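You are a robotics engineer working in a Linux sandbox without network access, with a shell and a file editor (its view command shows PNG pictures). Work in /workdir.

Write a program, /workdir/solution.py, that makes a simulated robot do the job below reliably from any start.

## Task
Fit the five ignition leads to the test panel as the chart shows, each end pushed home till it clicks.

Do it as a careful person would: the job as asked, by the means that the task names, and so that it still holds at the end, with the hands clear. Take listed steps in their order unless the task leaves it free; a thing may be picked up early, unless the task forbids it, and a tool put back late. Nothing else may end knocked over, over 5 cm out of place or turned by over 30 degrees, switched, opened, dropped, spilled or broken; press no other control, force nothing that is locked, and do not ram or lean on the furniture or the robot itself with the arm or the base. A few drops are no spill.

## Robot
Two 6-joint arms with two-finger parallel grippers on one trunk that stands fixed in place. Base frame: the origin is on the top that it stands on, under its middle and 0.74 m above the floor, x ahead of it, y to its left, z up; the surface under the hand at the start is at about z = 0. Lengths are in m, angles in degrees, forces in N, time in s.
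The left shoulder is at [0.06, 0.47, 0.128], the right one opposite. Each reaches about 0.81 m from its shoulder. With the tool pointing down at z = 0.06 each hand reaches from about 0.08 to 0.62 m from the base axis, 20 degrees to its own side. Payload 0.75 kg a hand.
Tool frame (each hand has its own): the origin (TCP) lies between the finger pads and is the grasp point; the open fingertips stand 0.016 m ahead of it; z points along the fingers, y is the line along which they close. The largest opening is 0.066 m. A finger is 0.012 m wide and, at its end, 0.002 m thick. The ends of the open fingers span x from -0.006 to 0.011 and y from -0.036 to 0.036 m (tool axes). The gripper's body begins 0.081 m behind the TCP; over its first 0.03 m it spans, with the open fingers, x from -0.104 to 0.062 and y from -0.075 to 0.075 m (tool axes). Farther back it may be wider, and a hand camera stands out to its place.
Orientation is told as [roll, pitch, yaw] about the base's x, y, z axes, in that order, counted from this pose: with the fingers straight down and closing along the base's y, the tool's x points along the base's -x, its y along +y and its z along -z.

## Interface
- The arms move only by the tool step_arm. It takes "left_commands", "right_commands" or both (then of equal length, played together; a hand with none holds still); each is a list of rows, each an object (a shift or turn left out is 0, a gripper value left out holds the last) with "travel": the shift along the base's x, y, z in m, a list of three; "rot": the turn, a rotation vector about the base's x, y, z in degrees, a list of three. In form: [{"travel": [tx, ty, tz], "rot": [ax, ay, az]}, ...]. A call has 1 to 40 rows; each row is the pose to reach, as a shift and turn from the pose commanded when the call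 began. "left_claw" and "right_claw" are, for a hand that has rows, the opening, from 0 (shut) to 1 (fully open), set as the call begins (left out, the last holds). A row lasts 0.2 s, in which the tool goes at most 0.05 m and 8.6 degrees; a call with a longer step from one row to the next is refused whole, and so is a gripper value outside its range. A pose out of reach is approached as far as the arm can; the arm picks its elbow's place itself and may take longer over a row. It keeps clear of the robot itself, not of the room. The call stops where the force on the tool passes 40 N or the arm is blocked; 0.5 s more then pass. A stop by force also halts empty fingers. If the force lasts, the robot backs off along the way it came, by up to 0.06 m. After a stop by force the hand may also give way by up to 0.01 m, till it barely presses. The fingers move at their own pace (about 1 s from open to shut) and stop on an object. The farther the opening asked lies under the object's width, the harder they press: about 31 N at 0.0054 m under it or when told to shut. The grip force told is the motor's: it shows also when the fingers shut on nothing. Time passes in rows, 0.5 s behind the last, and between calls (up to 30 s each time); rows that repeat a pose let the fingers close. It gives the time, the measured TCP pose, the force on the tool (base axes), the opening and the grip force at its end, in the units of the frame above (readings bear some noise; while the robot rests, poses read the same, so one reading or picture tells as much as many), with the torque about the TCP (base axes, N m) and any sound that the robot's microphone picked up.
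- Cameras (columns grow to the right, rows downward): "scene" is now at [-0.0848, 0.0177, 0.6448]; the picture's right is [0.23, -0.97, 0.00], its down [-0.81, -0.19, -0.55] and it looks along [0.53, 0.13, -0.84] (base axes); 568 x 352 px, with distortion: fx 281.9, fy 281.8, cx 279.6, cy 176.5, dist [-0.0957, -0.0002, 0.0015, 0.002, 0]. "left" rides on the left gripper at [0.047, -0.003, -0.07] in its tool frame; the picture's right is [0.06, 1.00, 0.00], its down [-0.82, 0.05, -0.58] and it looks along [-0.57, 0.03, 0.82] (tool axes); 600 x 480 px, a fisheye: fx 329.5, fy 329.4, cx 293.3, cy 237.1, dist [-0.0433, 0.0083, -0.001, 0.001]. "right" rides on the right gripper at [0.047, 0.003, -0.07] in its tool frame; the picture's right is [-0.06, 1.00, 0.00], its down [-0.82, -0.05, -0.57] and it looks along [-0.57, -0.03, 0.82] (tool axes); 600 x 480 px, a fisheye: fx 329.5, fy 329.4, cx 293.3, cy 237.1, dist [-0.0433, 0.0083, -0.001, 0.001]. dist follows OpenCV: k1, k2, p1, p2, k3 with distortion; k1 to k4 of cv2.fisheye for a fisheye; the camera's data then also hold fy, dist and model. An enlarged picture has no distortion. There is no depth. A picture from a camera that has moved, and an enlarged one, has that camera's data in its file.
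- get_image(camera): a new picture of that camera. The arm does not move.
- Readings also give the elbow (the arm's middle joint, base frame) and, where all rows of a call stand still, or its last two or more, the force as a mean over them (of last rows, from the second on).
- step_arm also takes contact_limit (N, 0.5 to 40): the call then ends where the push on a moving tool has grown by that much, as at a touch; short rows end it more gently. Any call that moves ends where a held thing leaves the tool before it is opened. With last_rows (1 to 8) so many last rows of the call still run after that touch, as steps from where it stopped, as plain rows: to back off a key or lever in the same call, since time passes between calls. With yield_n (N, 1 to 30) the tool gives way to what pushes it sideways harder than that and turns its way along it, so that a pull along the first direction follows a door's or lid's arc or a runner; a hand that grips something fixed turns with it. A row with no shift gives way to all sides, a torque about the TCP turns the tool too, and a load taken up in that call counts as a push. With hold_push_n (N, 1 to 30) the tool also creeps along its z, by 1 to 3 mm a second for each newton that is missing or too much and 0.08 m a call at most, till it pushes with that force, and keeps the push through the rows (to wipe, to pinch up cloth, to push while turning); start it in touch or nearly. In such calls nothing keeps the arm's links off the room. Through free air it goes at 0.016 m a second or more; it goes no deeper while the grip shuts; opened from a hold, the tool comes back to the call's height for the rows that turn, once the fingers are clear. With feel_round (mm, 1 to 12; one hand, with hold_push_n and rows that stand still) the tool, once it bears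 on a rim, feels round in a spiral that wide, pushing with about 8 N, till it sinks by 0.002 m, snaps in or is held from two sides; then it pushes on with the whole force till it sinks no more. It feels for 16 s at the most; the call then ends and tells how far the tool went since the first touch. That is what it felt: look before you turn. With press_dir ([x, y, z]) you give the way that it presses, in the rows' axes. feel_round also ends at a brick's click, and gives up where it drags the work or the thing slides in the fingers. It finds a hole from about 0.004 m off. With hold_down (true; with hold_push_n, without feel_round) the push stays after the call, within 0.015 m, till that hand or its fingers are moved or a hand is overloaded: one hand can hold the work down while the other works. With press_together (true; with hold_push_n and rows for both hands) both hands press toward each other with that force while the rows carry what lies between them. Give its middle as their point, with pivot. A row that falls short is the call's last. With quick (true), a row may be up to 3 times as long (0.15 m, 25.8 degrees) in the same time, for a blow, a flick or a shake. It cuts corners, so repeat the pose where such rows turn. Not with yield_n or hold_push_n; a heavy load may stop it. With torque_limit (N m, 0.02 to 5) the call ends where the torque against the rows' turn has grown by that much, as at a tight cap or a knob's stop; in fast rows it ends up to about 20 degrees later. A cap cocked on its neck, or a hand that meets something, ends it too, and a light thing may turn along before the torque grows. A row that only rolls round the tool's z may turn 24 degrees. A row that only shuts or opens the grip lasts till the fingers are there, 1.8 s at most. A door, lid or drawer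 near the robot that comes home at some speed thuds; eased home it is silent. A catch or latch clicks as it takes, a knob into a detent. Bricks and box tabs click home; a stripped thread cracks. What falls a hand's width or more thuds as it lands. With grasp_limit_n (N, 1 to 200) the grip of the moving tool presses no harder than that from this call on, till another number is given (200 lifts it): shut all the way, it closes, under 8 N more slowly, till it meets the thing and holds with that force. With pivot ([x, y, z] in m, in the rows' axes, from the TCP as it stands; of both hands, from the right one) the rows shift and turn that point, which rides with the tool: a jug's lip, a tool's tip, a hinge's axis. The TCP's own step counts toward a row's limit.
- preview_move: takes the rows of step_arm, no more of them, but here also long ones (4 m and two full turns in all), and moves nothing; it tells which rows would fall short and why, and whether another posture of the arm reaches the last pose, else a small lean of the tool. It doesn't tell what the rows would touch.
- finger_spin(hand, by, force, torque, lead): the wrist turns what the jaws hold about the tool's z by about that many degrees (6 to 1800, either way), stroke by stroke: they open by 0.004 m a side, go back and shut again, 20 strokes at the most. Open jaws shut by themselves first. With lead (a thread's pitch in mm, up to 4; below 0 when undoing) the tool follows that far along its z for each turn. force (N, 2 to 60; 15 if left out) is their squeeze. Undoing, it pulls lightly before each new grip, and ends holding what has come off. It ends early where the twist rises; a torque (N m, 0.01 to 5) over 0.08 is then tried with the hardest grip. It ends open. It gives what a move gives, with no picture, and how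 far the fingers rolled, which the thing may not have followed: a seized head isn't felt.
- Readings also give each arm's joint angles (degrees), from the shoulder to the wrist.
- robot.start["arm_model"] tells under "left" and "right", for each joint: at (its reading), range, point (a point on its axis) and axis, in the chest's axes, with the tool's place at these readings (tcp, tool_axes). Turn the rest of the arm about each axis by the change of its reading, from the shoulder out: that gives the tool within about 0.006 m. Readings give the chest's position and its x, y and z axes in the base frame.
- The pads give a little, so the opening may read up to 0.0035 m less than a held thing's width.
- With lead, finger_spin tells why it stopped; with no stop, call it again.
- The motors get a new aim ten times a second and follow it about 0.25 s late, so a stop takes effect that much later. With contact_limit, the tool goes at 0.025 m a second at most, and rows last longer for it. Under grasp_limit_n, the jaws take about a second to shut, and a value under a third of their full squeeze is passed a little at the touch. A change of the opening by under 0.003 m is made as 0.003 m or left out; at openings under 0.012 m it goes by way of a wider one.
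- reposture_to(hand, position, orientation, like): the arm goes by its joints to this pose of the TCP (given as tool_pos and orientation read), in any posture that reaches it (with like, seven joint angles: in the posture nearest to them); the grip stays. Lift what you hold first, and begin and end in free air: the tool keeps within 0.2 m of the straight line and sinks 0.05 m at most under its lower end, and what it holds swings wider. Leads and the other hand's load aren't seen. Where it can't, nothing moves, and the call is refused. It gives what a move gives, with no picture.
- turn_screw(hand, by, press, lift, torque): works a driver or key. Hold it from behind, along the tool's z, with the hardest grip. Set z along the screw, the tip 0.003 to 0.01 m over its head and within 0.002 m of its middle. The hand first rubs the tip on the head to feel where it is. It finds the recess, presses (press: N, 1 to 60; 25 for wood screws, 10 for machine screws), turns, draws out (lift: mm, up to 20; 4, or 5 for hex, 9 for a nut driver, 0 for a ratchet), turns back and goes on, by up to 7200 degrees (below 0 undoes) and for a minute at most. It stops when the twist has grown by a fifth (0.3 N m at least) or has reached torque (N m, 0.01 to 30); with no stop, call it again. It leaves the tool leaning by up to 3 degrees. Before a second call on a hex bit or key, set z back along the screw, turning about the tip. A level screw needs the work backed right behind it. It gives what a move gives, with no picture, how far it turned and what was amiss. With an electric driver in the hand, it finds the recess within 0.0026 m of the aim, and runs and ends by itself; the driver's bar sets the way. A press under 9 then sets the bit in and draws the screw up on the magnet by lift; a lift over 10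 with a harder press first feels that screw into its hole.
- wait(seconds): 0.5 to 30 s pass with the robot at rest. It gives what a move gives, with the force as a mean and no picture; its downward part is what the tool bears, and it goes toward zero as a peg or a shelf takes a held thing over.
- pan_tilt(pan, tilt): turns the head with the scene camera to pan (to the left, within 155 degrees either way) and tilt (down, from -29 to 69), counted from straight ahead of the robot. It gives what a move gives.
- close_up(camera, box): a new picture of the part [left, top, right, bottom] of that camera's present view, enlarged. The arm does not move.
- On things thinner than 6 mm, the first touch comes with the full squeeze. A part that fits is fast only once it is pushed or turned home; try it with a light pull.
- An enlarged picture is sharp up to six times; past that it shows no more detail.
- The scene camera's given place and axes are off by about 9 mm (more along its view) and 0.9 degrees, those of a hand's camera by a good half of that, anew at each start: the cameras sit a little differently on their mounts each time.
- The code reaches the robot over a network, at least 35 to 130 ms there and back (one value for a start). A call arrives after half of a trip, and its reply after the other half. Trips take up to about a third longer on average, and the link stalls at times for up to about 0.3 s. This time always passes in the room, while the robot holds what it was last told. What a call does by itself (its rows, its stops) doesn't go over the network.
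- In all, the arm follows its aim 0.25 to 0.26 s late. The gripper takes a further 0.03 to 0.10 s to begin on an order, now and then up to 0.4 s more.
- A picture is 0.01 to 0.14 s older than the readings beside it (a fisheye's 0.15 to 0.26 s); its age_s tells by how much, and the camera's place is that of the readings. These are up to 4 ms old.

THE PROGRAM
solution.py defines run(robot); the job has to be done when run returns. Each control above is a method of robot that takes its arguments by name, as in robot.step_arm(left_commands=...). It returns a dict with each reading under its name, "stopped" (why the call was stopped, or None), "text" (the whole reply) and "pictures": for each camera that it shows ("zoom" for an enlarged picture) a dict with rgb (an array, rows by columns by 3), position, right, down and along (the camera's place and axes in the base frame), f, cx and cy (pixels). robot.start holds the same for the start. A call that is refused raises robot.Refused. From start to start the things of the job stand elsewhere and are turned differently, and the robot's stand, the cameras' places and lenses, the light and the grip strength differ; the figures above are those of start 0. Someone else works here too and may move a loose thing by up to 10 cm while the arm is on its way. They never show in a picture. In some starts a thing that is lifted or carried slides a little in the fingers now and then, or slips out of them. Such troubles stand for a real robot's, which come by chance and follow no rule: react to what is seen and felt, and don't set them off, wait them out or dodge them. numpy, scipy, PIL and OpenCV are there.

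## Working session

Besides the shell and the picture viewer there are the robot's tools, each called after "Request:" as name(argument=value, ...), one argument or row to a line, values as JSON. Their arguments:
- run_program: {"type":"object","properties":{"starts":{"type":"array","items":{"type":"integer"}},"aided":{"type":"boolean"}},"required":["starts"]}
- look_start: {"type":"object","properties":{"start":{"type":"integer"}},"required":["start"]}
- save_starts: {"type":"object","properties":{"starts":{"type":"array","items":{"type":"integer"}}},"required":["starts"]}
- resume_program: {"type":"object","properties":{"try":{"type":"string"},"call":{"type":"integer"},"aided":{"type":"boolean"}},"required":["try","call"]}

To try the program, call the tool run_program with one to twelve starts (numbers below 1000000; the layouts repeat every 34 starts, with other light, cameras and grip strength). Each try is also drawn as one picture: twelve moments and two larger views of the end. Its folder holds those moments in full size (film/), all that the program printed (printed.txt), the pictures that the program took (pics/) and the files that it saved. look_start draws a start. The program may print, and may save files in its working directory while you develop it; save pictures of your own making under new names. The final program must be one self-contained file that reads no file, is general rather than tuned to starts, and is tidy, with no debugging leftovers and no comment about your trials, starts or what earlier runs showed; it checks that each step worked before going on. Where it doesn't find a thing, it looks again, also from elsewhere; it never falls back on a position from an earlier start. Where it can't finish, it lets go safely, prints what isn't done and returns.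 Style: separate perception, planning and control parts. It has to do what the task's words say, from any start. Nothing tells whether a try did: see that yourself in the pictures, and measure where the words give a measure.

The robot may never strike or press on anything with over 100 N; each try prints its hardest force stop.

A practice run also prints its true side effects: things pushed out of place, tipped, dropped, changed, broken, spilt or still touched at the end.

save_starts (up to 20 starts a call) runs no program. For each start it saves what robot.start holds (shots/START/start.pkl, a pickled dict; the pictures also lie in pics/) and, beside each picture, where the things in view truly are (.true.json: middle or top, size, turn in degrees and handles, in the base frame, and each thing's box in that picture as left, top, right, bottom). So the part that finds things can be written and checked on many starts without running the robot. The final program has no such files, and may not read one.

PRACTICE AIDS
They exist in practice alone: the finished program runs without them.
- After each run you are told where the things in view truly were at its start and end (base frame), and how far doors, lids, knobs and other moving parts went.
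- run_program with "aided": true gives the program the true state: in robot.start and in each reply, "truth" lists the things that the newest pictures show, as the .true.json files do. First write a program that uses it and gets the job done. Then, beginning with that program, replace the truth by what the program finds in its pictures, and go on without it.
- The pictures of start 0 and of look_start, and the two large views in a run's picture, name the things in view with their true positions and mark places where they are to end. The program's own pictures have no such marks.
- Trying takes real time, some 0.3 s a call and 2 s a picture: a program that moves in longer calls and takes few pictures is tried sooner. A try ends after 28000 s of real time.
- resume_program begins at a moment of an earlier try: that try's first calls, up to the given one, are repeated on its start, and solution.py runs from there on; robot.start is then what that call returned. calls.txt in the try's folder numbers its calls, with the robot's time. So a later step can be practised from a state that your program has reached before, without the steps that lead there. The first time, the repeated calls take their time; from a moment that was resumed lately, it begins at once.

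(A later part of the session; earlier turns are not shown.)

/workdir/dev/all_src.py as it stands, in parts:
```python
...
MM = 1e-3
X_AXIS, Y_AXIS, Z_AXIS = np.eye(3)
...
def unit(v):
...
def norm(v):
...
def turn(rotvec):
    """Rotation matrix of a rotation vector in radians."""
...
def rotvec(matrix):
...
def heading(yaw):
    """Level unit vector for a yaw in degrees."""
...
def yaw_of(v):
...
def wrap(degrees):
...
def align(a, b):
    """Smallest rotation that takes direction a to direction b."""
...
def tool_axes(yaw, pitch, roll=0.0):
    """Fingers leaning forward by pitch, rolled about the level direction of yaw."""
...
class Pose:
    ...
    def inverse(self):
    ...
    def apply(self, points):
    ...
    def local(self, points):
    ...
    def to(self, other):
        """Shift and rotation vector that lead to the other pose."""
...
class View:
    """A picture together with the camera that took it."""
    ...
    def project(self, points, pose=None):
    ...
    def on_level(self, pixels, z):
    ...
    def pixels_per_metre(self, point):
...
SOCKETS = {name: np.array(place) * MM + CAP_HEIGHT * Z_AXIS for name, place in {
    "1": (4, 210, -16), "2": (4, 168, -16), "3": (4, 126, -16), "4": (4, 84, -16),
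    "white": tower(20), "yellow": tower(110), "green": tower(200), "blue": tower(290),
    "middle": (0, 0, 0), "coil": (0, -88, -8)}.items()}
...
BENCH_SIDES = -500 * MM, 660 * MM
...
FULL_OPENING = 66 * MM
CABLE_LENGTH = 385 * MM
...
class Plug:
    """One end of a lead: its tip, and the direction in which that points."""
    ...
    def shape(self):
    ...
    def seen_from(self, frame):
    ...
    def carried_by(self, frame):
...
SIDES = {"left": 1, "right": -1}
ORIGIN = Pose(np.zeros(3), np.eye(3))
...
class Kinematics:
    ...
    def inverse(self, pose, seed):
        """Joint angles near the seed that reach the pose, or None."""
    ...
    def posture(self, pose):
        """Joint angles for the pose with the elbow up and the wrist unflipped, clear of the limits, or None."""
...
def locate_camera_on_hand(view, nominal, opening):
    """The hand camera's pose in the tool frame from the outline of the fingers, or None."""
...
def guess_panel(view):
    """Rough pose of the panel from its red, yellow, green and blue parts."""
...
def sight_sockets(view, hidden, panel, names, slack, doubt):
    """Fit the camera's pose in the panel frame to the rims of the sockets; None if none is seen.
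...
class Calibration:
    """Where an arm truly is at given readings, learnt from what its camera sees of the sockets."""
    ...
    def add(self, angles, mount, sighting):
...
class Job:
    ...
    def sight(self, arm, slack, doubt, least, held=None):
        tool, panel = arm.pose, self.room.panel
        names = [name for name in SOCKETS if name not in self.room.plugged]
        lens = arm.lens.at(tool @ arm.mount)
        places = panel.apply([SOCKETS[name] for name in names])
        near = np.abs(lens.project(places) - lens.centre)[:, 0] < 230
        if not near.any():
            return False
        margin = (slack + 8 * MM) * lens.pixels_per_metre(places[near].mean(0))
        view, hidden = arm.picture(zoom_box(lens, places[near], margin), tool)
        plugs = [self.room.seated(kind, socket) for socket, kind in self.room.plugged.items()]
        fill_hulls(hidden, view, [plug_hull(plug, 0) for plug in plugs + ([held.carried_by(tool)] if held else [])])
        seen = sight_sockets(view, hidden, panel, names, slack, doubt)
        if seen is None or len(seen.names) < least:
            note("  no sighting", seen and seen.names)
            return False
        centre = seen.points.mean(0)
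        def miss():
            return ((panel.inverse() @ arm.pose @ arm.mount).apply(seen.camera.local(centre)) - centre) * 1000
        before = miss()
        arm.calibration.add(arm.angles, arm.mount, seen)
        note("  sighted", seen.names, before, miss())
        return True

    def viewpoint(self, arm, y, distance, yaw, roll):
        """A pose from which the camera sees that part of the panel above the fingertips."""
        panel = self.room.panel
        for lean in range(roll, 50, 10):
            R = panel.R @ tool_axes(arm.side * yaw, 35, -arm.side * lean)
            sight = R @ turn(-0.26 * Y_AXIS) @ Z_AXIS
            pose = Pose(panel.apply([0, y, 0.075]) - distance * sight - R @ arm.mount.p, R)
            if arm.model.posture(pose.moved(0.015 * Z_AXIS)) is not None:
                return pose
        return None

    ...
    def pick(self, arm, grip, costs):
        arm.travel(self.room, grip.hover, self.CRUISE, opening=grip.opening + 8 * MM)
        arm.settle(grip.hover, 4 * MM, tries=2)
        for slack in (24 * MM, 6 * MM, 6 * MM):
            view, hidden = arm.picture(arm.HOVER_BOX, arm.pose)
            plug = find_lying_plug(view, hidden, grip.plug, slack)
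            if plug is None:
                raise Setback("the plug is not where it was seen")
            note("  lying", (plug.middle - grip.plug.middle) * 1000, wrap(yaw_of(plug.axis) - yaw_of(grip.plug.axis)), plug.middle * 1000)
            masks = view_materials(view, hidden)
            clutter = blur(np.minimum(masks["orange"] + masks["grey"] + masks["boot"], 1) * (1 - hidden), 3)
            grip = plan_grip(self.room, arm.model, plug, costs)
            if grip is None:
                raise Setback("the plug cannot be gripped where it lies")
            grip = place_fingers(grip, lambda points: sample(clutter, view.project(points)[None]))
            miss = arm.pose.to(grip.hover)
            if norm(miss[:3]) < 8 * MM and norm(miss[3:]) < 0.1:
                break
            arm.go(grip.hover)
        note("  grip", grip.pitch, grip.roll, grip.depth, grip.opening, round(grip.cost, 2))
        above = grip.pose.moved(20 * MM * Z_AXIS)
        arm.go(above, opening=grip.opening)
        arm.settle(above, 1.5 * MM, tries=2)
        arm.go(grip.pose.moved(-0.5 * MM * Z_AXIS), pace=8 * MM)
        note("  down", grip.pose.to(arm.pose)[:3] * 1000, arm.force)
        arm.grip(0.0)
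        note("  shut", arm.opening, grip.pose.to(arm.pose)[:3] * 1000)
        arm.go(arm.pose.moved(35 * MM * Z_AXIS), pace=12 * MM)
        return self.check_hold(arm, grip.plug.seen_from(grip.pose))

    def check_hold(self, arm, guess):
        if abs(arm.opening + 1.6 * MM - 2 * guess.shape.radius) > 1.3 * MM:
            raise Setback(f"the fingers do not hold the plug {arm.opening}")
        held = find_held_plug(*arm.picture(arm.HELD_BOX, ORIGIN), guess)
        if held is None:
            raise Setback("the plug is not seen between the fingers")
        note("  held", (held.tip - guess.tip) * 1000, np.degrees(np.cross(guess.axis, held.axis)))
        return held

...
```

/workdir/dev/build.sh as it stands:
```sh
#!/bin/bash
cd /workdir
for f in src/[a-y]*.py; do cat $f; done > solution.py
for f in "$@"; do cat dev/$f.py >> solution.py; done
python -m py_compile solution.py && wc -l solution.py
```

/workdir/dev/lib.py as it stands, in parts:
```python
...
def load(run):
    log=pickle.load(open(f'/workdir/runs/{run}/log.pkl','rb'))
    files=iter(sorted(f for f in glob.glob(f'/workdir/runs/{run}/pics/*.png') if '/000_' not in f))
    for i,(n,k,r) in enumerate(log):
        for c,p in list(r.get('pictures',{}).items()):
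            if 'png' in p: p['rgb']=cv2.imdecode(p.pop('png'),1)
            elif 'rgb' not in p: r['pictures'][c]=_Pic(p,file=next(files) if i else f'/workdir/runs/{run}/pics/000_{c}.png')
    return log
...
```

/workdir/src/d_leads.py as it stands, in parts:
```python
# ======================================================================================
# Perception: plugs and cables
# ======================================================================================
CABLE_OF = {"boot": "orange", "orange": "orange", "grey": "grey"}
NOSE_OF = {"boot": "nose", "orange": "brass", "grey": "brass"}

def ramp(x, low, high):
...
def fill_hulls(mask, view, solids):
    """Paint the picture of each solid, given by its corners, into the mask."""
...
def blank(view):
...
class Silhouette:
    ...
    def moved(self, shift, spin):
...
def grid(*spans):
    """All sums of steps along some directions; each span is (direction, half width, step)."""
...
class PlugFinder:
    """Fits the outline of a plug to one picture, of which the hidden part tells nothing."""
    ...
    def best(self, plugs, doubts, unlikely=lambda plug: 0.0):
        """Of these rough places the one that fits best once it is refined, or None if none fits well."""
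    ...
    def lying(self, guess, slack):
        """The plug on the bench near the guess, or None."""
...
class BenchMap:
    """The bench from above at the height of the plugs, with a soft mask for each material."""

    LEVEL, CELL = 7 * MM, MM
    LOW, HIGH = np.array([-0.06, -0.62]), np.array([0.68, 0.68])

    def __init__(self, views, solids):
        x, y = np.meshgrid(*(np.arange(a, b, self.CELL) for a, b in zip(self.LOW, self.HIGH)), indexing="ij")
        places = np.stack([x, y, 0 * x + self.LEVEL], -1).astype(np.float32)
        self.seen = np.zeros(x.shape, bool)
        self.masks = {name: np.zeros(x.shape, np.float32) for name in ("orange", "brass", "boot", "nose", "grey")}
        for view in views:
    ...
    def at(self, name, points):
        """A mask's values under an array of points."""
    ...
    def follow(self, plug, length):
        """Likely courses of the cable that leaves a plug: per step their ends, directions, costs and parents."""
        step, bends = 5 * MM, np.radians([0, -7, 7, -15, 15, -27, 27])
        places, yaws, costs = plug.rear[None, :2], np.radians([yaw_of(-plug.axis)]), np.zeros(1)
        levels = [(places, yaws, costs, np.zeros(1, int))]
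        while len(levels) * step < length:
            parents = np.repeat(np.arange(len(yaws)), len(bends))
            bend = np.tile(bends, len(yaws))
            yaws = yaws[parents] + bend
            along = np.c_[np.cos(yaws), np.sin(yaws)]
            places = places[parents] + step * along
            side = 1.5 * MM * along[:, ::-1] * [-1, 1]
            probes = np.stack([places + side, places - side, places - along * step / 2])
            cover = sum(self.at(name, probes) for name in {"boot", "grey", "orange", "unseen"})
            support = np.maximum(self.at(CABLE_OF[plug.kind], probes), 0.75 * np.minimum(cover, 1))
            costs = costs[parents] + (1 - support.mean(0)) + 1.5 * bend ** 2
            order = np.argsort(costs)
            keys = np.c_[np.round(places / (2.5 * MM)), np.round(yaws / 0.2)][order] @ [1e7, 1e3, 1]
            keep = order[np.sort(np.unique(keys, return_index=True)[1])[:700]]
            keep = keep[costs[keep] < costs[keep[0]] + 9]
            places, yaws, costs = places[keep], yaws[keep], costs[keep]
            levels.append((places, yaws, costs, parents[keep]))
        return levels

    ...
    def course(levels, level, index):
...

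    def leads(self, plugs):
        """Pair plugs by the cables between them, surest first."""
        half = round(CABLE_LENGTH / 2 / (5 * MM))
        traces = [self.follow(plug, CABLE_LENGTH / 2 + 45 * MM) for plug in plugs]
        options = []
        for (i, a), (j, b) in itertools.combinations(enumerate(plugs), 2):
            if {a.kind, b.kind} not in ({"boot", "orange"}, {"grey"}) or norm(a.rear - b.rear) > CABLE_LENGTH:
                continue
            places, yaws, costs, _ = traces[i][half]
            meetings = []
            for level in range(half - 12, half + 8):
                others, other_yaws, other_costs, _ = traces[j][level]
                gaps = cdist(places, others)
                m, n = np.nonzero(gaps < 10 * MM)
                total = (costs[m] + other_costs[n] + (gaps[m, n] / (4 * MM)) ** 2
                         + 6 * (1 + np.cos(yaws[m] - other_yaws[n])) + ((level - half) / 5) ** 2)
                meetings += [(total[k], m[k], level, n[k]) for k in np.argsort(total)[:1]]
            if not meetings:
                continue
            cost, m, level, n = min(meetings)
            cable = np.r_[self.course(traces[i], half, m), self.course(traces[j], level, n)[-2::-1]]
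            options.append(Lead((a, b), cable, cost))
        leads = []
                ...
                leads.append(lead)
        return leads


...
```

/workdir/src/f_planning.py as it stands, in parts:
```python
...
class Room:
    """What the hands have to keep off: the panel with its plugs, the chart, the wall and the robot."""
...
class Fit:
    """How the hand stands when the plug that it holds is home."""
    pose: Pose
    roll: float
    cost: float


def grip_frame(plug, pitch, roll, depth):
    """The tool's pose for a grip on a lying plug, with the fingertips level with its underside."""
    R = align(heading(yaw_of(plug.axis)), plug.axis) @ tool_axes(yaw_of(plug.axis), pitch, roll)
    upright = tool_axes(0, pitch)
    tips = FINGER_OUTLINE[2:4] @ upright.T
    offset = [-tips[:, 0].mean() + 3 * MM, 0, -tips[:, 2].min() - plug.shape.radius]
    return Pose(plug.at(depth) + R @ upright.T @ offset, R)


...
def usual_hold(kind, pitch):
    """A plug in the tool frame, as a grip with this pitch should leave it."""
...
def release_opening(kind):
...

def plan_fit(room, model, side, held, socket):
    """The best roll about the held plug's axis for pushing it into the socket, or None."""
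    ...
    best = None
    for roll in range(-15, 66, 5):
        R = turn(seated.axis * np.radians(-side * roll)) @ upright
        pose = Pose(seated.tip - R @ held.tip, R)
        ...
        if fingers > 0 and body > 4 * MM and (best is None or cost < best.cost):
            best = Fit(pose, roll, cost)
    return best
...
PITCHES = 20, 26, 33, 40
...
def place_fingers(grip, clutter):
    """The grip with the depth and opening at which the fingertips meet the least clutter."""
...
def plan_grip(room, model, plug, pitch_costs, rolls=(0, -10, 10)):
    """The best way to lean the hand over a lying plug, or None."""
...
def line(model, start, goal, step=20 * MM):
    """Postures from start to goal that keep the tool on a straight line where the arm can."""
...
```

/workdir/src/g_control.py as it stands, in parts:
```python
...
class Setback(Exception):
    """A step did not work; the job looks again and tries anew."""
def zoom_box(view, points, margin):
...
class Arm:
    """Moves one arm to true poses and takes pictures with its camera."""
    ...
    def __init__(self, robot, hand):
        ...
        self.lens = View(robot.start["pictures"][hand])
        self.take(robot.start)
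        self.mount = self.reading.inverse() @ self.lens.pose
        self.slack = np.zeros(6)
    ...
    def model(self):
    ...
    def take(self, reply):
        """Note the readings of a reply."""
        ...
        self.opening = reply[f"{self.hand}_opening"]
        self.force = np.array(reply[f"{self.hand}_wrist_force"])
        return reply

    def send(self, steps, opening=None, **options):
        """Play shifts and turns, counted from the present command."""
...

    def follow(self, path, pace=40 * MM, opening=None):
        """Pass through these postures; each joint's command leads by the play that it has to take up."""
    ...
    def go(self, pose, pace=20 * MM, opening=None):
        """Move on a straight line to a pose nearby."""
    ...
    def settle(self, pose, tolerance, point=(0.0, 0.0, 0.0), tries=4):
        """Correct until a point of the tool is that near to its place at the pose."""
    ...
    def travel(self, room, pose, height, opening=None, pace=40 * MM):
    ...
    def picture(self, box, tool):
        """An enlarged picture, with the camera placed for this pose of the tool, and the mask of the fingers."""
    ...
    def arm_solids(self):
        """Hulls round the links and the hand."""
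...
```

View /workdir/view/m1.png

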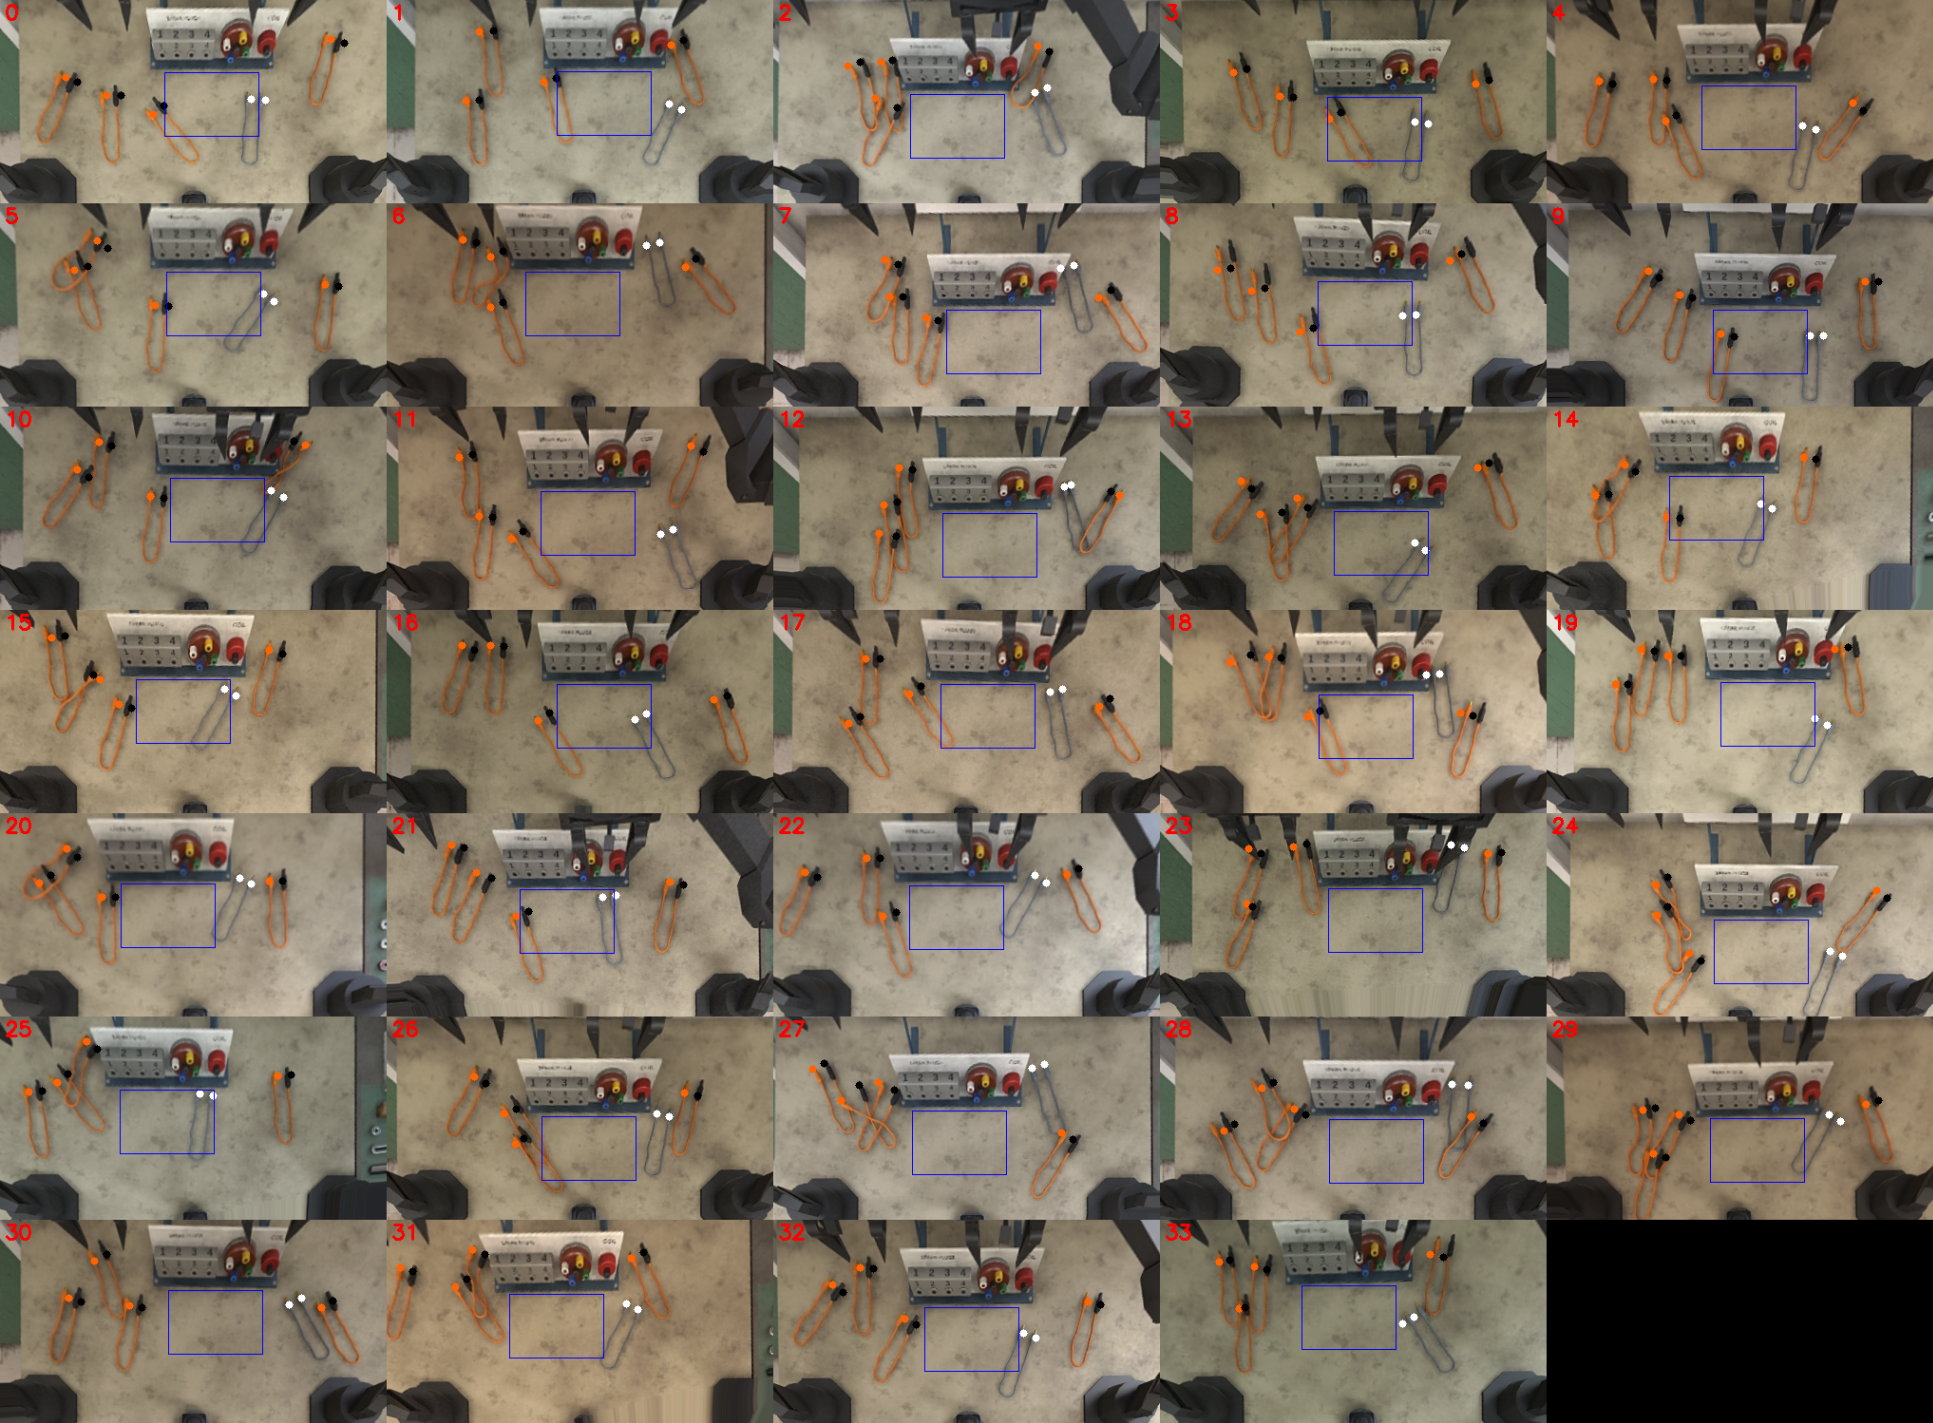

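```bash
cd /workdir && python - <<'E'
s=open('src/d_leads.py').read()
old=s[s.index('    def leads(self, plugs):'):]
new='''    def link(self, first, second, spare):
        """The cheapest way to join two traces into one cable that looks longer by some steps: cost and course."""
        half = round(CABLE_LENGTH / 2 / self.STEP)
        places, yaws, costs, _ = first[half]
        meetings = []
        for level in range(half - 12, half + 8 + 2 * spare):
            others, other_yaws, other_costs, _ = second[level]
            gaps = cdist(places, others)
            m, n = np.nonzero(gaps < 10 * MM)
            total = (costs[m] + other_costs[n] + (gaps[m, n] / (4 * MM)) ** 2
                     + 6 * (1 + np.cos(yaws[m] - other_yaws[n])) + ((level - half - spare) / (5 + spare)) ** 2)
            meetings += [(total[k], m[k], level, n[k]) for k in np.argsort(total)[:1]]
        if not meetings:
            return np.inf, np.empty((0, 2))
        cost, m, level, n = min(meetings)
        return cost, np.r_[self.course(first, half, m), self.course(second, level, n)[-2::-1]]

    def leads(self, plugs, raised=None):
        """Every pair of plugs that could be the ends of one lead. The raised one is up in a socket."""
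        ends = plugs + [raised] * (raised is not None)
        traces = [self.follow(end, CABLE_LENGTH / 2 + 0.11) for end in ends]
        leads = []
        for (a, first), (b, second) in itertools.combinations(zip(ends, traces), 2):
            if {a.kind, b.kind} in ({"boot", "orange"}, {"grey"}) and norm(a.rear - b.rear) < CABLE_LENGTH + 0.06:
                cost, cable = self.link(first, second, 6 * (b is raised))
                leads.append(Lead((a, b), cable, min(cost, UNTRACED)))
        return leads


@dataclass(frozen=True, eq=False)
class Lead:
    ends: tuple
    cable: np.ndarray
    cost: float


def same_place(a, b):
    return a.kind == b.kind and norm(a.tip - b.tip) + norm(a.rear - b.rear) < 14 * MM


def best_pairing(leads):
    """The leads without a common end that explain the plugs best, and how well."""
    if not leads:
        return 0.0, []
    end = leads[0].ends[0]
    options = [best_pairing([lead for lead in leads if end not in lead.ends])]
    for lead in leads:
        if end in lead.ends:
            gain, rest = best_pairing([other for other in leads if not set(other.ends) & set(lead.ends)])
            options.append((gain + UNTRACED + 3 - lead.cost, [lead] + rest))
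    return max(options, key=lambda option: option[0])
'''
s=s.replace(old,new)
s=s.replace("LEVEL, CELL = 7 * MM, MM","LEVEL, CELL, STEP = 7 * MM, MM, 5 * MM")
s=s.replace("step, bends = 5 * MM, np.radians","step, bends = self.STEP, np.radians")
s=s.replace('''NOSE_OF = {''','''UNTRACED = 28.0
NOSE_OF = {''')
open('src/d_leads.py','w').write(s)

s=open('src/g_control.py').read()
s=s.replace('''        self.force = np.array(reply[f"{self.hand}_wrist_force"])
''','''        self.force = np.array(reply.get(f"{self.hand}_mean force", reply[f"{self.hand}_wrist_force"]))
        self.heard += str(reply.get("heard", ""))
''')
s=s.replace('''        self.take(robot.start)
        self.mount''','''        self.heard = ""
        self.take(robot.start)
        self.mount''')
s=s.replace('''    def follow(self, path''','''    def press(self, direction, force, seconds):
        """Push along a direction while giving way sideways, so that the push stays straight."""
        self.slack = np.zeros(6)
        return self.send([np.zeros(6)] * round(seconds / 0.2), hold_push_n=force, press_dir=direction.tolist(),
                         yield_n=min(force, 2))

    def follow(self, path''')
open('src/g_control.py','w').write(s)

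s=open('src/f_planning.py').read()
s=s.replace('''    pose: Pose
    roll: float
    cost: float
''','''    pose: Pose
    inward: np.ndarray
    roll: float
    cost: float

    @property
    def up(self):
        """Square to the plug, the way in which the fingers come off it."""
        return unit(np.cross(self.inward, self.pose.R[:, 1]))

    def drawn(self, back, up=0.0):
        return self.pose.moved(up * self.up - back * self.inward)
''')
s=s.replace("best = Fit(pose, roll, cost)","best = Fit(pose, seated.axis, roll, cost)")
s=s.replace('''def plan_fit(room, model, side, held, socket):''','''def plan_fit(room, model, side, held, socket, rolls=range(-15, 66, 5)):''')
s=s.replace('''    for roll in range(-15, 66, 5):
        R = turn''','''    for roll in sorted(rolls, key=abs):
        if best is not None and (roll / 50) ** 2 > best.cost:
            break
        R = turn''')
s=s.replace('''# ======================================================================================
# Planning: routes''','''def plan_rest(room, model, bench, held, home, tether):
    """The tool's pose for laying a held plug on a free spot near home, within the cable's reach; or None."""
    options = []
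    for shift in grid((X_AXIS, 0.15, 0.025), (Y_AXIS, 0.15, 0.025)):
        for yaw in (0, -30, 30):
            plug = Plug(held.kind, home + shift + held.shape.radius * Z_AXIS, heading(yaw))
            along = np.linspace(plug.tip, plug.rear, 5)
            if tether is None or norm(plug.rear - tether) < 0.2:
                free = min(bench.at("room", along).min(), 30 * MM) * (1 - bench.at("unseen", along).max())
                options.append((norm(shift) / 0.1 + abs(yaw) / 60 - free / 0.008, plug))
    across = unit(Y_AXIS - held.axis[1] * held.axis)
    upright = np.array([held.axis, across, np.cross(held.axis, across)])
    for _, plug in sorted(options, key=lambda option: option[0]):
        R = align(X_AXIS, plug.axis) @ upright
        pose = Pose(plug.tip - R @ held.tip, R)
        angles = model.posture(pose.moved(0.06 * Z_AXIS))
        if angles is not None and room.panel.local(plug.tip)[0] < -0.05:
            fingers, body = room.gaps(model, model.inverse(pose, angles), 30 * MM)
            if fingers > 20 * MM and body > 5 * MM:
                return pose
    return None


# ======================================================================================
# Planning: routes''')
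open('src/f_planning.py','w').write(s)
E
cat > src/h_task.py <<'E'
# ======================================================================================
# The job
# ======================================================================================

# The chart's leads from the bottom of the cap upward, so that no plug is in the fingers' way.
# Each has the hand that fits it and its two ends, in the order in which they are best fitted.
CHART = [("left", (("boot", "2"), ("orange", "blue"))),
         ("right", (("orange", "green"), ("boot", "4"))),
         ("right", (("grey", "coil"), ("grey", "middle"))),
         ("left", (("boot", "1"), ("orange", "white"))),
         ("left", (("boot", "3"), ("orange", "yellow")))]


def note(*words):
    print(*words)


def plug_hull(plug, extra=2 * MM):
    ring = unit(grid((X_AXIS, 1, 1), (Y_AXIS, 1, 1), (Z_AXIS, 1, 1)) + 1e-9) * (plug.shape.radius + extra)
    return np.r_[plug.at(plug.shape.nose) + ring, plug.rear + ring]


class Job:
    CRUISE = 0.15

    def __init__(self, robot):
        self.robot = robot
        self.arms = {hand: Arm(robot, hand) for hand in SIDES}
        self.room = self.scene = self.bench = None
        self.known, self.failed = [], []

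    # ---- looking

    def park_pose(self, arm):
        return Pose(np.array([0.24, 0.48 * arm.side, 0.33]), tool_axes(0, 0))

    def park(self, arm):
        pose = self.park_pose(arm)
        if norm(arm.pose.p - pose.p) > 0.04:
            arm.travel(self.room, pose, 0.2)

    def scene_zoom(self, points, margin=0):
        reply = self.robot.close_up(camera="scene", box=zoom_box(self.scene, points, margin))
        return View(reply["pictures"]["zoom"], self.scene.pose)

    def find_panel(self):
        for arm in self.arms.values():
            arm.follow(line(arm.model, arm.angles, arm.model.posture(self.park_pose(arm))), opening=0.036)
        self.robot.pan_tilt(pan=0, tilt=60)
        self.scene = View(self.robot.get_image(camera="scene")["pictures"]["scene"])
        panel = guess_panel(self.scene)
        view = self.scene_zoom(panel.apply(list(SOCKETS.values())), 10)
        seen = sight_sockets(view, blank(view), panel, list(SOCKETS), 30 * MM, (0.03, 0.02))
        place = view.pose @ seen.camera.inverse()
        panel = Pose(place.apply(SOCKETS["middle"]) * [1, 1, 0], turn(rotvec(place.R) * Z_AXIS))
        self.scene = self.scene.at(panel @ seen.camera)
        self.room = Room(panel)
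        note("panel", panel.p * 1000, yaw_of(panel.R[:, 0]), len(seen.names))

    def survey(self, fitted=None):
        """The loose plugs, the likeliest leads among them, and the other end of the plug in a socket."""
        for arm in self.arms.values():
            self.park(arm)
        tile = np.array([(0, 0, 0), (0.66, 0, 0), (0.66, 0.64, 0), (0.16, 0.58, 0)])
        views = [self.scene_zoom(tile * [1, side, 1]) for side in (1, -1)]
        solids = self.room.solids() + [solid for arm in self.arms.values() for solid in arm.arm_solids()]
        solids += [plug_hull(self.room.seated(kind, socket)) for socket, kind in self.room.plugged.items()]
        solids.append(list(itertools.product((-0.06, 0.045), (-0.05, 0.05), (0, 0.3))))
        self.bench = BenchMap(views, solids)
        plugs = [plug for plug in self.bench.plugs()
                 if BENCH_SIDES[0] < self.room.panel.local(plug.tip)[1] < BENCH_SIDES[1]]
        raised = None
        if fitted is not None:
            seated = self.room.seated(self.room.plugged[fitted], fitted)
            tip, rear = self.scene.on_level(self.scene.project([seated.tip, seated.rear]), BenchMap.LEVEL)
            raised = Plug(seated.kind, rear + unit(tip - rear) * seated.shape.length, unit(tip - rear))
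        options = [self.remembered(lead) for lead in self.bench.leads(plugs, raised)]
        gain, leads = best_pairing(options)
        self.known = [lead for lead in leads if raised not in lead.ends and lead.cost < UNTRACED]
        note("survey", len(plugs), "plugs", [round(lead.cost) for lead in leads])
        free = [lead.ends[0] for lead in leads if raised in lead.ends]
        if free:
            rival, _ = best_pairing([lead for lead in options if lead.ends != (free[0], raised)])
            note("  free end margin", round(gain - rival, 1))
        return plugs, leads, free

    def remembered(self, lead):
        """A lead whose ends have not moved is still the one that was traced before."""
        for old in self.known:
            if all(any(same_place(end, other) for other in old.ends) for end in lead.ends) and old.cost < lead.cost:
                return Lead(lead.ends, old.cable, old.cost)
        return lead

    def sight(self, arm, slack, doubt, least, held=None):
        tool, panel = arm.pose, self.room.panel
        names = [name for name in SOCKETS if name not in self.room.plugged]
        lens = arm.lens.at(tool @ arm.mount)
        places = panel.apply([SOCKETS[name] for name in names])
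        near = np.abs(lens.project(places) - lens.centre)[:, 0] < 230
        if not near.any():
            return False
        margin = (slack + 8 * MM) * lens.pixels_per_metre(places[near].mean(0))
        view, hidden = arm.picture(zoom_box(lens, places[near], margin), tool)
        plugs = [self.room.seated(kind, socket) for socket, kind in self.room.plugged.items()]
        fill_hulls(hidden, view, [plug_hull(plug, 0) for plug in plugs + ([held.carried_by(tool)] if held else [])])
        seen = sight_sockets(view, hidden, panel, names, slack, doubt)
        if seen is None or len(seen.names) < least:
            note("  no sighting", seen and seen.names)
            return False
        centre = seen.points.mean(0)
        def miss():
            return ((panel.inverse() @ arm.pose @ arm.mount).apply(seen.camera.local(centre)) - centre) * 1000
        before = miss()
        arm.calibration.add(arm.angles, arm.mount, seen)
        note("  sighted", len(seen.names), before, miss())
        return True

    def viewpoint(self, arm, y, distance, yaw, roll):
        """A pose from which the camera sees that part of the panel above the fingertips."""
        panel = self.room.panel
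        for lean in range(roll, 50, 10):
            R = panel.R @ tool_axes(arm.side * yaw, 35, -arm.side * lean)
            sight = R @ turn(-0.26 * Y_AXIS) @ Z_AXIS
            pose = Pose(panel.apply([0, y, 0.075]) - distance * sight - R @ arm.mount.p, R)
            if arm.model.posture(pose.moved(0.015 * Z_AXIS)) is not None:
                return pose
        return None

    def calibrate(self, arm):
        view, _ = arm.picture(arm.FINGER_BOX, ORIGIN)
        mount = locate_camera_on_hand(view, arm.mount, arm.opening)
        note(arm.hand, "mount", mount and arm.mount.to(mount)[:3] * 1000)
        arm.mount = mount or arm.mount
        arm.calibration = Calibration(arm.nominal, self.room.panel)
        count = 0
        for y, distance, yaw, roll in ((0.02, 0.2, -10, 0), (0.06, 0.2, 0, 10), (0.0, 0.16, -30, 0), (0.03, 0.15, 0, 30),
                                       (0.07, 0.15, 10, 0)):
            pose = self.viewpoint(arm, 0.04 + arm.side * y, distance, yaw, roll)
            if pose is None:
                continue
            arm.travel(self.room, pose, 0.0, opening=FULL_OPENING)
            count += self.sight(arm, *((45 * MM, (0.02, 0.07), 7) if not count else (14 * MM, (0.006, 0.03), 3)))
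        self.park(arm)

    # ---- handling

    def pitch_costs(self, arm, kind, socket):
        fits = {pitch: plan_fit(self.room, arm.model, arm.side, usual_hold(kind, pitch), socket) for pitch in PITCHES}
        return {pitch: fit.cost + ((pitch - 26) / 20) ** 2 for pitch, fit in fits.items() if fit}

    def pick(self, arm, grip, costs):
        arm.travel(self.room, grip.hover, self.CRUISE, opening=grip.opening + 8 * MM)
        for slack in (24 * MM, 6 * MM, 6 * MM):
            finder = PlugFinder(*arm.picture(arm.HOVER_BOX, arm.pose))
            plug = finder.lying(grip.plug, slack)
            if plug is None:
                raise Setback("the plug is not where it was seen")
            note("  lying", (plug.middle - grip.plug.middle) * 1000, round(wrap(yaw_of(plug.axis) - yaw_of(grip.plug.axis))), plug.middle * 1000)
            grip = plan_grip(self.room, arm.model, plug, costs)
            if grip is None:
                raise Setback("the plug cannot be gripped where it lies")
            grip = place_fingers(grip, finder.clutter)
            miss = arm.pose.to(grip.hover)
            if norm(miss[:2]) < 10 * MM and abs(miss[2]) < 15 * MM and norm(miss[3:]) < 0.15:
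                break
            arm.go(grip.hover)
        note("  grip", grip.pitch, grip.roll, grip.depth, grip.opening, round(grip.cost, 2))
        above = grip.pose.moved(20 * MM * Z_AXIS)
        arm.go(above, opening=grip.opening)
        arm.settle(above, 1.5 * MM, tries=2)
        arm.go(grip.pose.moved(-1.5 * MM * Z_AXIS), pace=8 * MM)
        note("  down", grip.pose.to(arm.pose)[:3] * 1000, arm.force)
        arm.grip(0.0)
        note("  shut", arm.opening, grip.pose.to(arm.pose)[:3] * 1000)
        arm.held = grip.plug.seen_from(grip.pose)
        arm.go(arm.pose.moved(35 * MM * Z_AXIS), pace=12 * MM)
        self.check_hold(arm)

    def check_hold(self, arm):
        guess = arm.held
        if arm.opening < 9 * MM:
            arm.held = None
            raise Setback(f"the fingers do not hold the plug {arm.opening}")
        held = PlugFinder(*arm.picture(arm.HELD_BOX, ORIGIN)).held(guess)
        if held is None:
            raise Setback("the plug is not seen between the fingers")
        note("  held", arm.opening, (held.tip - guess.tip) * 1000, np.degrees(np.cross(guess.axis, held.axis)))
        arm.held = held

    def planned_fit(self, arm, socket, *rolls):
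        fit = plan_fit(self.room, arm.model, arm.side, arm.held, socket, *rolls)
        if fit is None:
            raise Setback("the plug cannot be fitted as it is held")
        return fit

    def fit(self, arm, socket):
        seated = self.room.seated(arm.held.kind, socket)
        nose = seated.shape.nose

        def depth():
            return nose + (arm.held.carried_by(arm.pose).tip - seated.tip) @ seated.axis

        def where():
            plug = arm.held.carried_by(arm.pose)
            return (plug.tip - seated.tip) * 1000, np.degrees(np.cross(seated.axis, plug.axis))[1:], arm.force, arm.heard

        fit = self.planned_fit(arm, socket)
        arm.travel(self.room, fit.drawn(nose + 40 * MM, 45 * MM), self.CRUISE, pace=30 * MM)
        self.sight(arm, 5 * MM, (0.002, 0.01), 2, arm.held)
        for aside, above in ((0, 0), (0, 0), (0, 1.3), (0, -1.3), (1.3, 0), (-1.3, 0)):
            arm.go(fit.drawn(nose + 25 * MM))
            self.check_hold(arm)
            fit = self.planned_fit(arm, socket, (fit.roll - 5, fit.roll, fit.roll + 5))
            fit = replace(fit, pose=fit.drawn(0, above * MM).moved(aside * MM * fit.pose.R[:, 1]))
            note("  fit", socket, fit.roll, round(fit.cost, 2), aside, above)
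            for gap in (15, 8, 3):
                arm.go(fit.drawn(nose + gap * MM), pace=8 * MM)
            arm.settle(fit.drawn(nose + 2 * MM), 0.8 * MM, arm.held.tip, tries=2)
            note("   set", *where())
            arm.heard = ""
            arm.go(fit.drawn(nose - 4 * MM), pace=3 * MM)
            note("   enter", *where())
            for force, least in ((7, 3), (13, 4), (19, 5), (24, 5), (28, 5)):
                arm.press(seated.axis, force, 2.0)
                note("   press", force, *where())
                if "snap" in arm.heard or depth() < least * MM:
                    break
            arm.press(seated.axis, 1, 2.0)
            note("   ease", *where())
            if "snap" in arm.heard:
                self.room.plugged[socket] = seated.kind
                arm.held = None
                arm.grip(release_opening(seated.kind))
                note("   open", fit.pose.to(arm.pose)[:3] * 1000, arm.force)
                arm.go(arm.pose.moved(40 * MM * fit.up - 10 * MM * seated.axis), pace=10 * MM)
                note("   off", fit.drawn(10 * MM, 40 * MM).to(arm.pose)[:3] * 1000, arm.force)
                arm.picture(arm.HOVER_BOX, ORIGIN)
                return
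            arm.picture(arm.HELD_BOX, ORIGIN)
            arm.go(arm.pose.moved(-(max(depth(), 0) + 8 * MM) * seated.axis), pace=5 * MM)
        raise Setback("the plug does not go home")

    def put_down(self, arm, fitted):
        """Lay the held plug on a free spot on the arm's side, and let go of it."""
        home = self.room.panel.apply([-0.1, 0.06 + 0.22 * arm.side, 0])
        tether = None if fitted is None else self.room.seated(self.room.plugged[fitted], fitted).rear
        pose = plan_rest(self.room, arm.model, self.bench, arm.held, home, tether)
        if pose is not None:
            arm.travel(self.room, pose.moved(30 * MM * Z_AXIS), self.CRUISE, pace=30 * MM)
            arm.go(pose.moved(MM * Z_AXIS), pace=8 * MM)
        arm.held = None
        arm.grip(30 * MM)
        arm.go(arm.pose.moved(40 * MM * Z_AXIS), pace=12 * MM)

    def choose(self, arm, plugs, costs, first):
        grips = []
        for plug in plugs:
            grip = plan_grip(self.room, arm.model, plug, costs)
            if grip is not None:
                grip = place_fingers(grip, lambda points: ramp(-self.bench.at("room", points), -2 * MM, 0))
                cost = grip.cost + 3 * sum(same_place(plug, other) for other in self.failed)
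                if first:
                    cost += 8 * abs(self.room.panel.local(plug.tip)[1] - 0.06) + 20 * (plug.tip[1] * arm.side < -0.05)
                grips.append(replace(grip, cost=cost))
        return min(grips, key=lambda grip: grip.cost, default=None)

    def fit_lead(self, hand, ends):
        arm = self.arms[hand]
        for _ in range(8):
            todo = [(kind, socket) for kind, socket in ends if socket not in self.room.plugged]
            if not todo:
                return True
            fitted = next((socket for _, socket in ends if socket in self.room.plugged), None)
            kind, socket = todo[0]
            grip = None
            try:
                plugs, leads, free = self.survey(fitted)
                costs = self.pitch_costs(arm, kind, socket)
                candidates = free if fitted else [plug for plug in plugs if plug.kind == kind]
                grip = self.choose(arm, candidates, costs, fitted is None)
                if grip is None:
                    note("no grip", [(plug.tip * 1000, yaw_of(plug.axis)) for plug in candidates])
                    return False
                note(hand, kind, socket, self.room.panel.local(grip.plug.tip) * 1000, round(yaw_of(grip.plug.axis)))
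                self.pick(arm, grip, costs)
                self.fit(arm, socket)
            except Setback as setback:
                note("SETBACK", setback)
                if grip is not None:
                    self.failed.append(grip.plug)
                if arm.held is not None:
                    self.put_down(arm, fitted)
                else:
                    arm.grip(30 * MM)
        return False


def run(robot):
    job = Job(robot)
    job.find_panel()
    for arm in job.arms.values():
        job.calibrate(arm)
    for hand, ends in CHART:
        if not job.fit_lead(hand, ends):
            break
    job.survey()
    job.scene_zoom(job.room.panel.apply(list(SOCKETS.values()) + [(-0.07, 0, 0.05)]), 10)
    print("plugged", list(job.room.plugged))
E
sed -i 's/        self.heard = ""\n        self.take/XX/' src/g_control.py; python - <<'E'
s=open('/workdir/src/g_control.py').read()
s=s.replace('''        self.heard = ""
        self.take(robot.start)''','''        self.heard, self.held = "", None
        self.take(robot.start)''')
open('/workdir/src/g_control.py','w').write(s)
E
python - <<'E'
import sys; sys.path.insert(0,'/workdir/dev')
from lib import *
f=Fit(Pose(np.zeros(3),tool_axes(0,25,-20)),X_AXIS,20,0); print(f.up)
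E
dev/build.sh logproxy
```

```text
[-0.    0.34  0.94]
1658 solution.py
```

Request:
run_program(
  starts=[0,4,16],
  aided=true,
)

```text
start 0: the program ran to its end; ended at 890 s after 586 calls; force stops 4, the hardest at 40 N; side effects: none; picture: runs/014_start0/film.png
truly, at the start (base frame, m): orange plug lead middle [0.218, 0.046, 0.003]; orange tower plug middle [0.3, 0.136, 0.008], turned -52.0 degrees; spark plug boot middle [0.326, 0.103, 0.009], turned -52.0 degrees; orange plug lead middle [0.237, 0.258, 0.003]; orange tower plug middle [0.358, 0.281, 0.008], turned -89.0 degrees; spark plug boot middle [0.359, 0.239, 0.009], turned -89.0 degrees; orange plug lead middle [0.298, 0.442, 0.003]; orange tower plug middle [0.417, 0.413, 0.008], turned -113.0 degrees; spark plug boot middle [0.401, 0.375, 0.009], turned -113.0 degrees; orange plug lead middle [0.413, -0.412, 0.003]; orange tower plug middle [0.535, -0.426, 0.008], turned -106.0 degrees; spark plug boot middle [0.524, -0.466, 0.009], turned -106.0 degrees; grey coil lead middle [0.226, -0.186, 0.003]; grey tower plug middle [0.346, -0.175, 0.008], turned -95.0 degrees; grey tower plug middle [0.343, -0.217, 0.008], turned -95.0 degrees
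truly, at the end (base frame, m): orange plug lead middle [0.289, 0.037, 0.025]; orange tower plug middle [0.309, 0.169, 0.008], turned -11.0 degrees; spark plug boot middle [0.428, 0.043, 0.062], turned -90.0 degrees; orange plug lead middle [0.237, 0.258, 0.003]; orange tower plug middle [0.358, 0.281, 0.008], turned -89.0 degrees; spark plug boot middle [0.359, 0.239, 0.009], turned -89.0 degrees; orange plug lead middle [0.298, 0.442, 0.003]; orange tower plug middle [0.417, 0.413, 0.008], turned -113.0 degrees; spark plug boot middle [0.401, 0.375, 0.009], turned -113.0 degrees; orange plug lead middle [0.413, -0.412, 0.003]; orange tower plug middle [0.535, -0.426, 0.008], turned -106.0 degrees; spark plug boot middle [0.524, -0.466, 0.009], turned -106.0 degrees; grey coil lead middle [0.226, -0.186, 0.003]; grey tower plug middle [0.346, -0.175, 0.008], turned -95.0 degrees; grey tower plug middle [0.343, -0.217, 0.008], turned -95.0 degrees; ball bearing middle [0.245, -0.735, 0.007], turned -90.0 degrees
plugged ['2']
real 1560 s, in calls 1468 s, cpu 59 s

start 4: the program ran to its end; ended at 520 s after 319 calls; force stops 1, the hardest at 52 N; side effects: none; picture: runs/014_start4/film.png
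truly, at the start (base frame, m): orange plug lead middle [0.175, 0.183, 0.004]; orange tower plug middle [0.279, 0.245, 0.013], turned -70.0 degrees; spark plug boot middle [0.296, 0.211, 0.009], turned -68.0 degrees; orange plug lead middle [0.288, 0.27, 0.003]; orange tower plug middle [0.41, 0.281, 0.008], turned -94.0 degrees; spark plug boot middle [0.407, 0.241, 0.009], turned -95.0 degrees; orange plug lead middle [0.283, 0.463, 0.003]; orange tower plug middle [0.405, 0.452, 0.008], turned -105.0 degrees; spark plug boot middle [0.394, 0.412, 0.009], turned -105.0 degrees; orange plug lead middle [0.226, -0.292, 0.003]; orange tower plug middle [0.336, -0.347, 0.008], turned -126.0 degrees; spark plug boot middle [0.311, -0.381, 0.009], turned -126.0 degrees; grey coil lead middle [0.141, -0.18, 0.003]; grey tower plug middle [0.262, -0.189, 0.008], turned -104.0 degrees; grey tower plug middle [0.251, -0.229, 0.008], turned -104.0 degrees
truly, at the end (base frame, m): orange plug lead middle [0.272, 0.015, 0.042]; orange tower plug middle [0.374, -0.064, 0.049], turned -91.0 degrees; spark plug boot middle [0.377, 0.093, 0.062], turned -89.0 degrees; orange plug lead middle [0.288, 0.271, 0.003]; orange tower plug middle [0.41, 0.281, 0.008], turned -94.0 degrees; spark plug boot middle [0.406, 0.241, 0.009], turned -94.0 degrees; orange plug lead middle [0.283, 0.463, 0.003]; orange tower plug middle [0.405, 0.452, 0.008], turned -105.0 degrees; spark plug boot middle [0.394, 0.412, 0.009], turned -105.0 degrees; orange plug lead middle [0.266, -0.044, 0.047]; orange tower plug middle [0.374, -0.104, 0.067], turned -91.0 degrees; spark plug boot middle [0.378, 0.009, 0.062], turned -89.0 degrees; grey coil lead middle [0.259, -0.152, 0.028]; grey tower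 plug middle [0.369, -0.19, 0.007], turned -120.0 degrees; grey tower plug middle [0.374, -0.163, 0.07], turned -88.0 degrees; short shaft middle [0.32, -0.717, 0.046], turned -90.0 degrees
plugged ['2', 'blue', 'green', '4', 'coil']
real 865 s, in calls 810 s, cpu 36 s

start 16: the program ran to its end; ended at 457 s after 263 calls; force stops 0; side effects: none; picture: runs/014_start16/film.png
truly, at the start (base frame, m): orange plug lead middle [0.22, 0.061, 0.003]; orange tower plug middle [0.312, 0.141, 0.008], turned -59.0 degrees; spark plug boot middle [0.334, 0.105, 0.009], turned -59.0 degrees; orange plug lead middle [0.426, 0.278, 0.003]; orange tower plug middle [0.547, 0.292, 0.008], turned -93.0 degrees; spark plug boot middle [0.545, 0.25, 0.009], turned -93.0 degrees; orange plug lead middle [0.426, 0.402, 0.003]; orange tower plug middle [0.547, 0.382, 0.008], turned -109.0 degrees; spark plug boot middle [0.534, 0.342, 0.009], turned -109.0 degrees; orange plug lead middle [0.269, -0.475, 0.003]; orange tower plug middle [0.376, -0.415, 0.008], turned -71.0 degrees; spark plug boot middle [0.39, -0.455, 0.009], turned -71.0 degrees; grey coil lead middle [0.216, -0.235, 0.003]; grey tower plug middle [0.314, -0.164, 0.008], turned -64.0 degrees; grey tower plug middle [0.333, -0.201, 0.008], turned -64.0 degrees
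truly, at the end (base frame, m): orange plug lead middle [0.301, 0.015, 0.03]; orange tower plug middle [0.368, -0.086, 0.02], turned -126.0 degrees; spark plug boot middle [0.428, 0.043, 0.062], turned -89.0 degrees; orange plug lead middle [0.426, 0.278, 0.003]; orange tower plug middle [0.547, 0.292, 0.008], turned -93.0 degrees; spark plug boot middle [0.545, 0.25, 0.009], turned -93.0 degrees; orange plug lead middle [0.426, 0.402, 0.003]; orange tower plug middle [0.547, 0.382, 0.008], turned -109.0 degrees; spark plug boot middle [0.534, 0.342, 0.009], turned -109.0 degrees; orange plug lead middle [0.269, -0.475, 0.003]; orange tower plug middle [0.376, -0.415, 0.008], turned -71.0 degrees; spark plug boot middle [0.39, -0.455, 0.009], turned -71.0 degrees; grey coil lead middle [0.216, -0.235, 0.003]; grey tower plug middle [0.314, -0.164, 0.008], turned -64.0 degrees; grey tower plug middle [0.333, -0.201, 0.008], turned -64.0 degrees; ball bearing middle [0.245, -0.735, 0.007], turned -90.0 degrees
plugged ['2']
real 711 s, in calls 647 s, cpu 44 s
```

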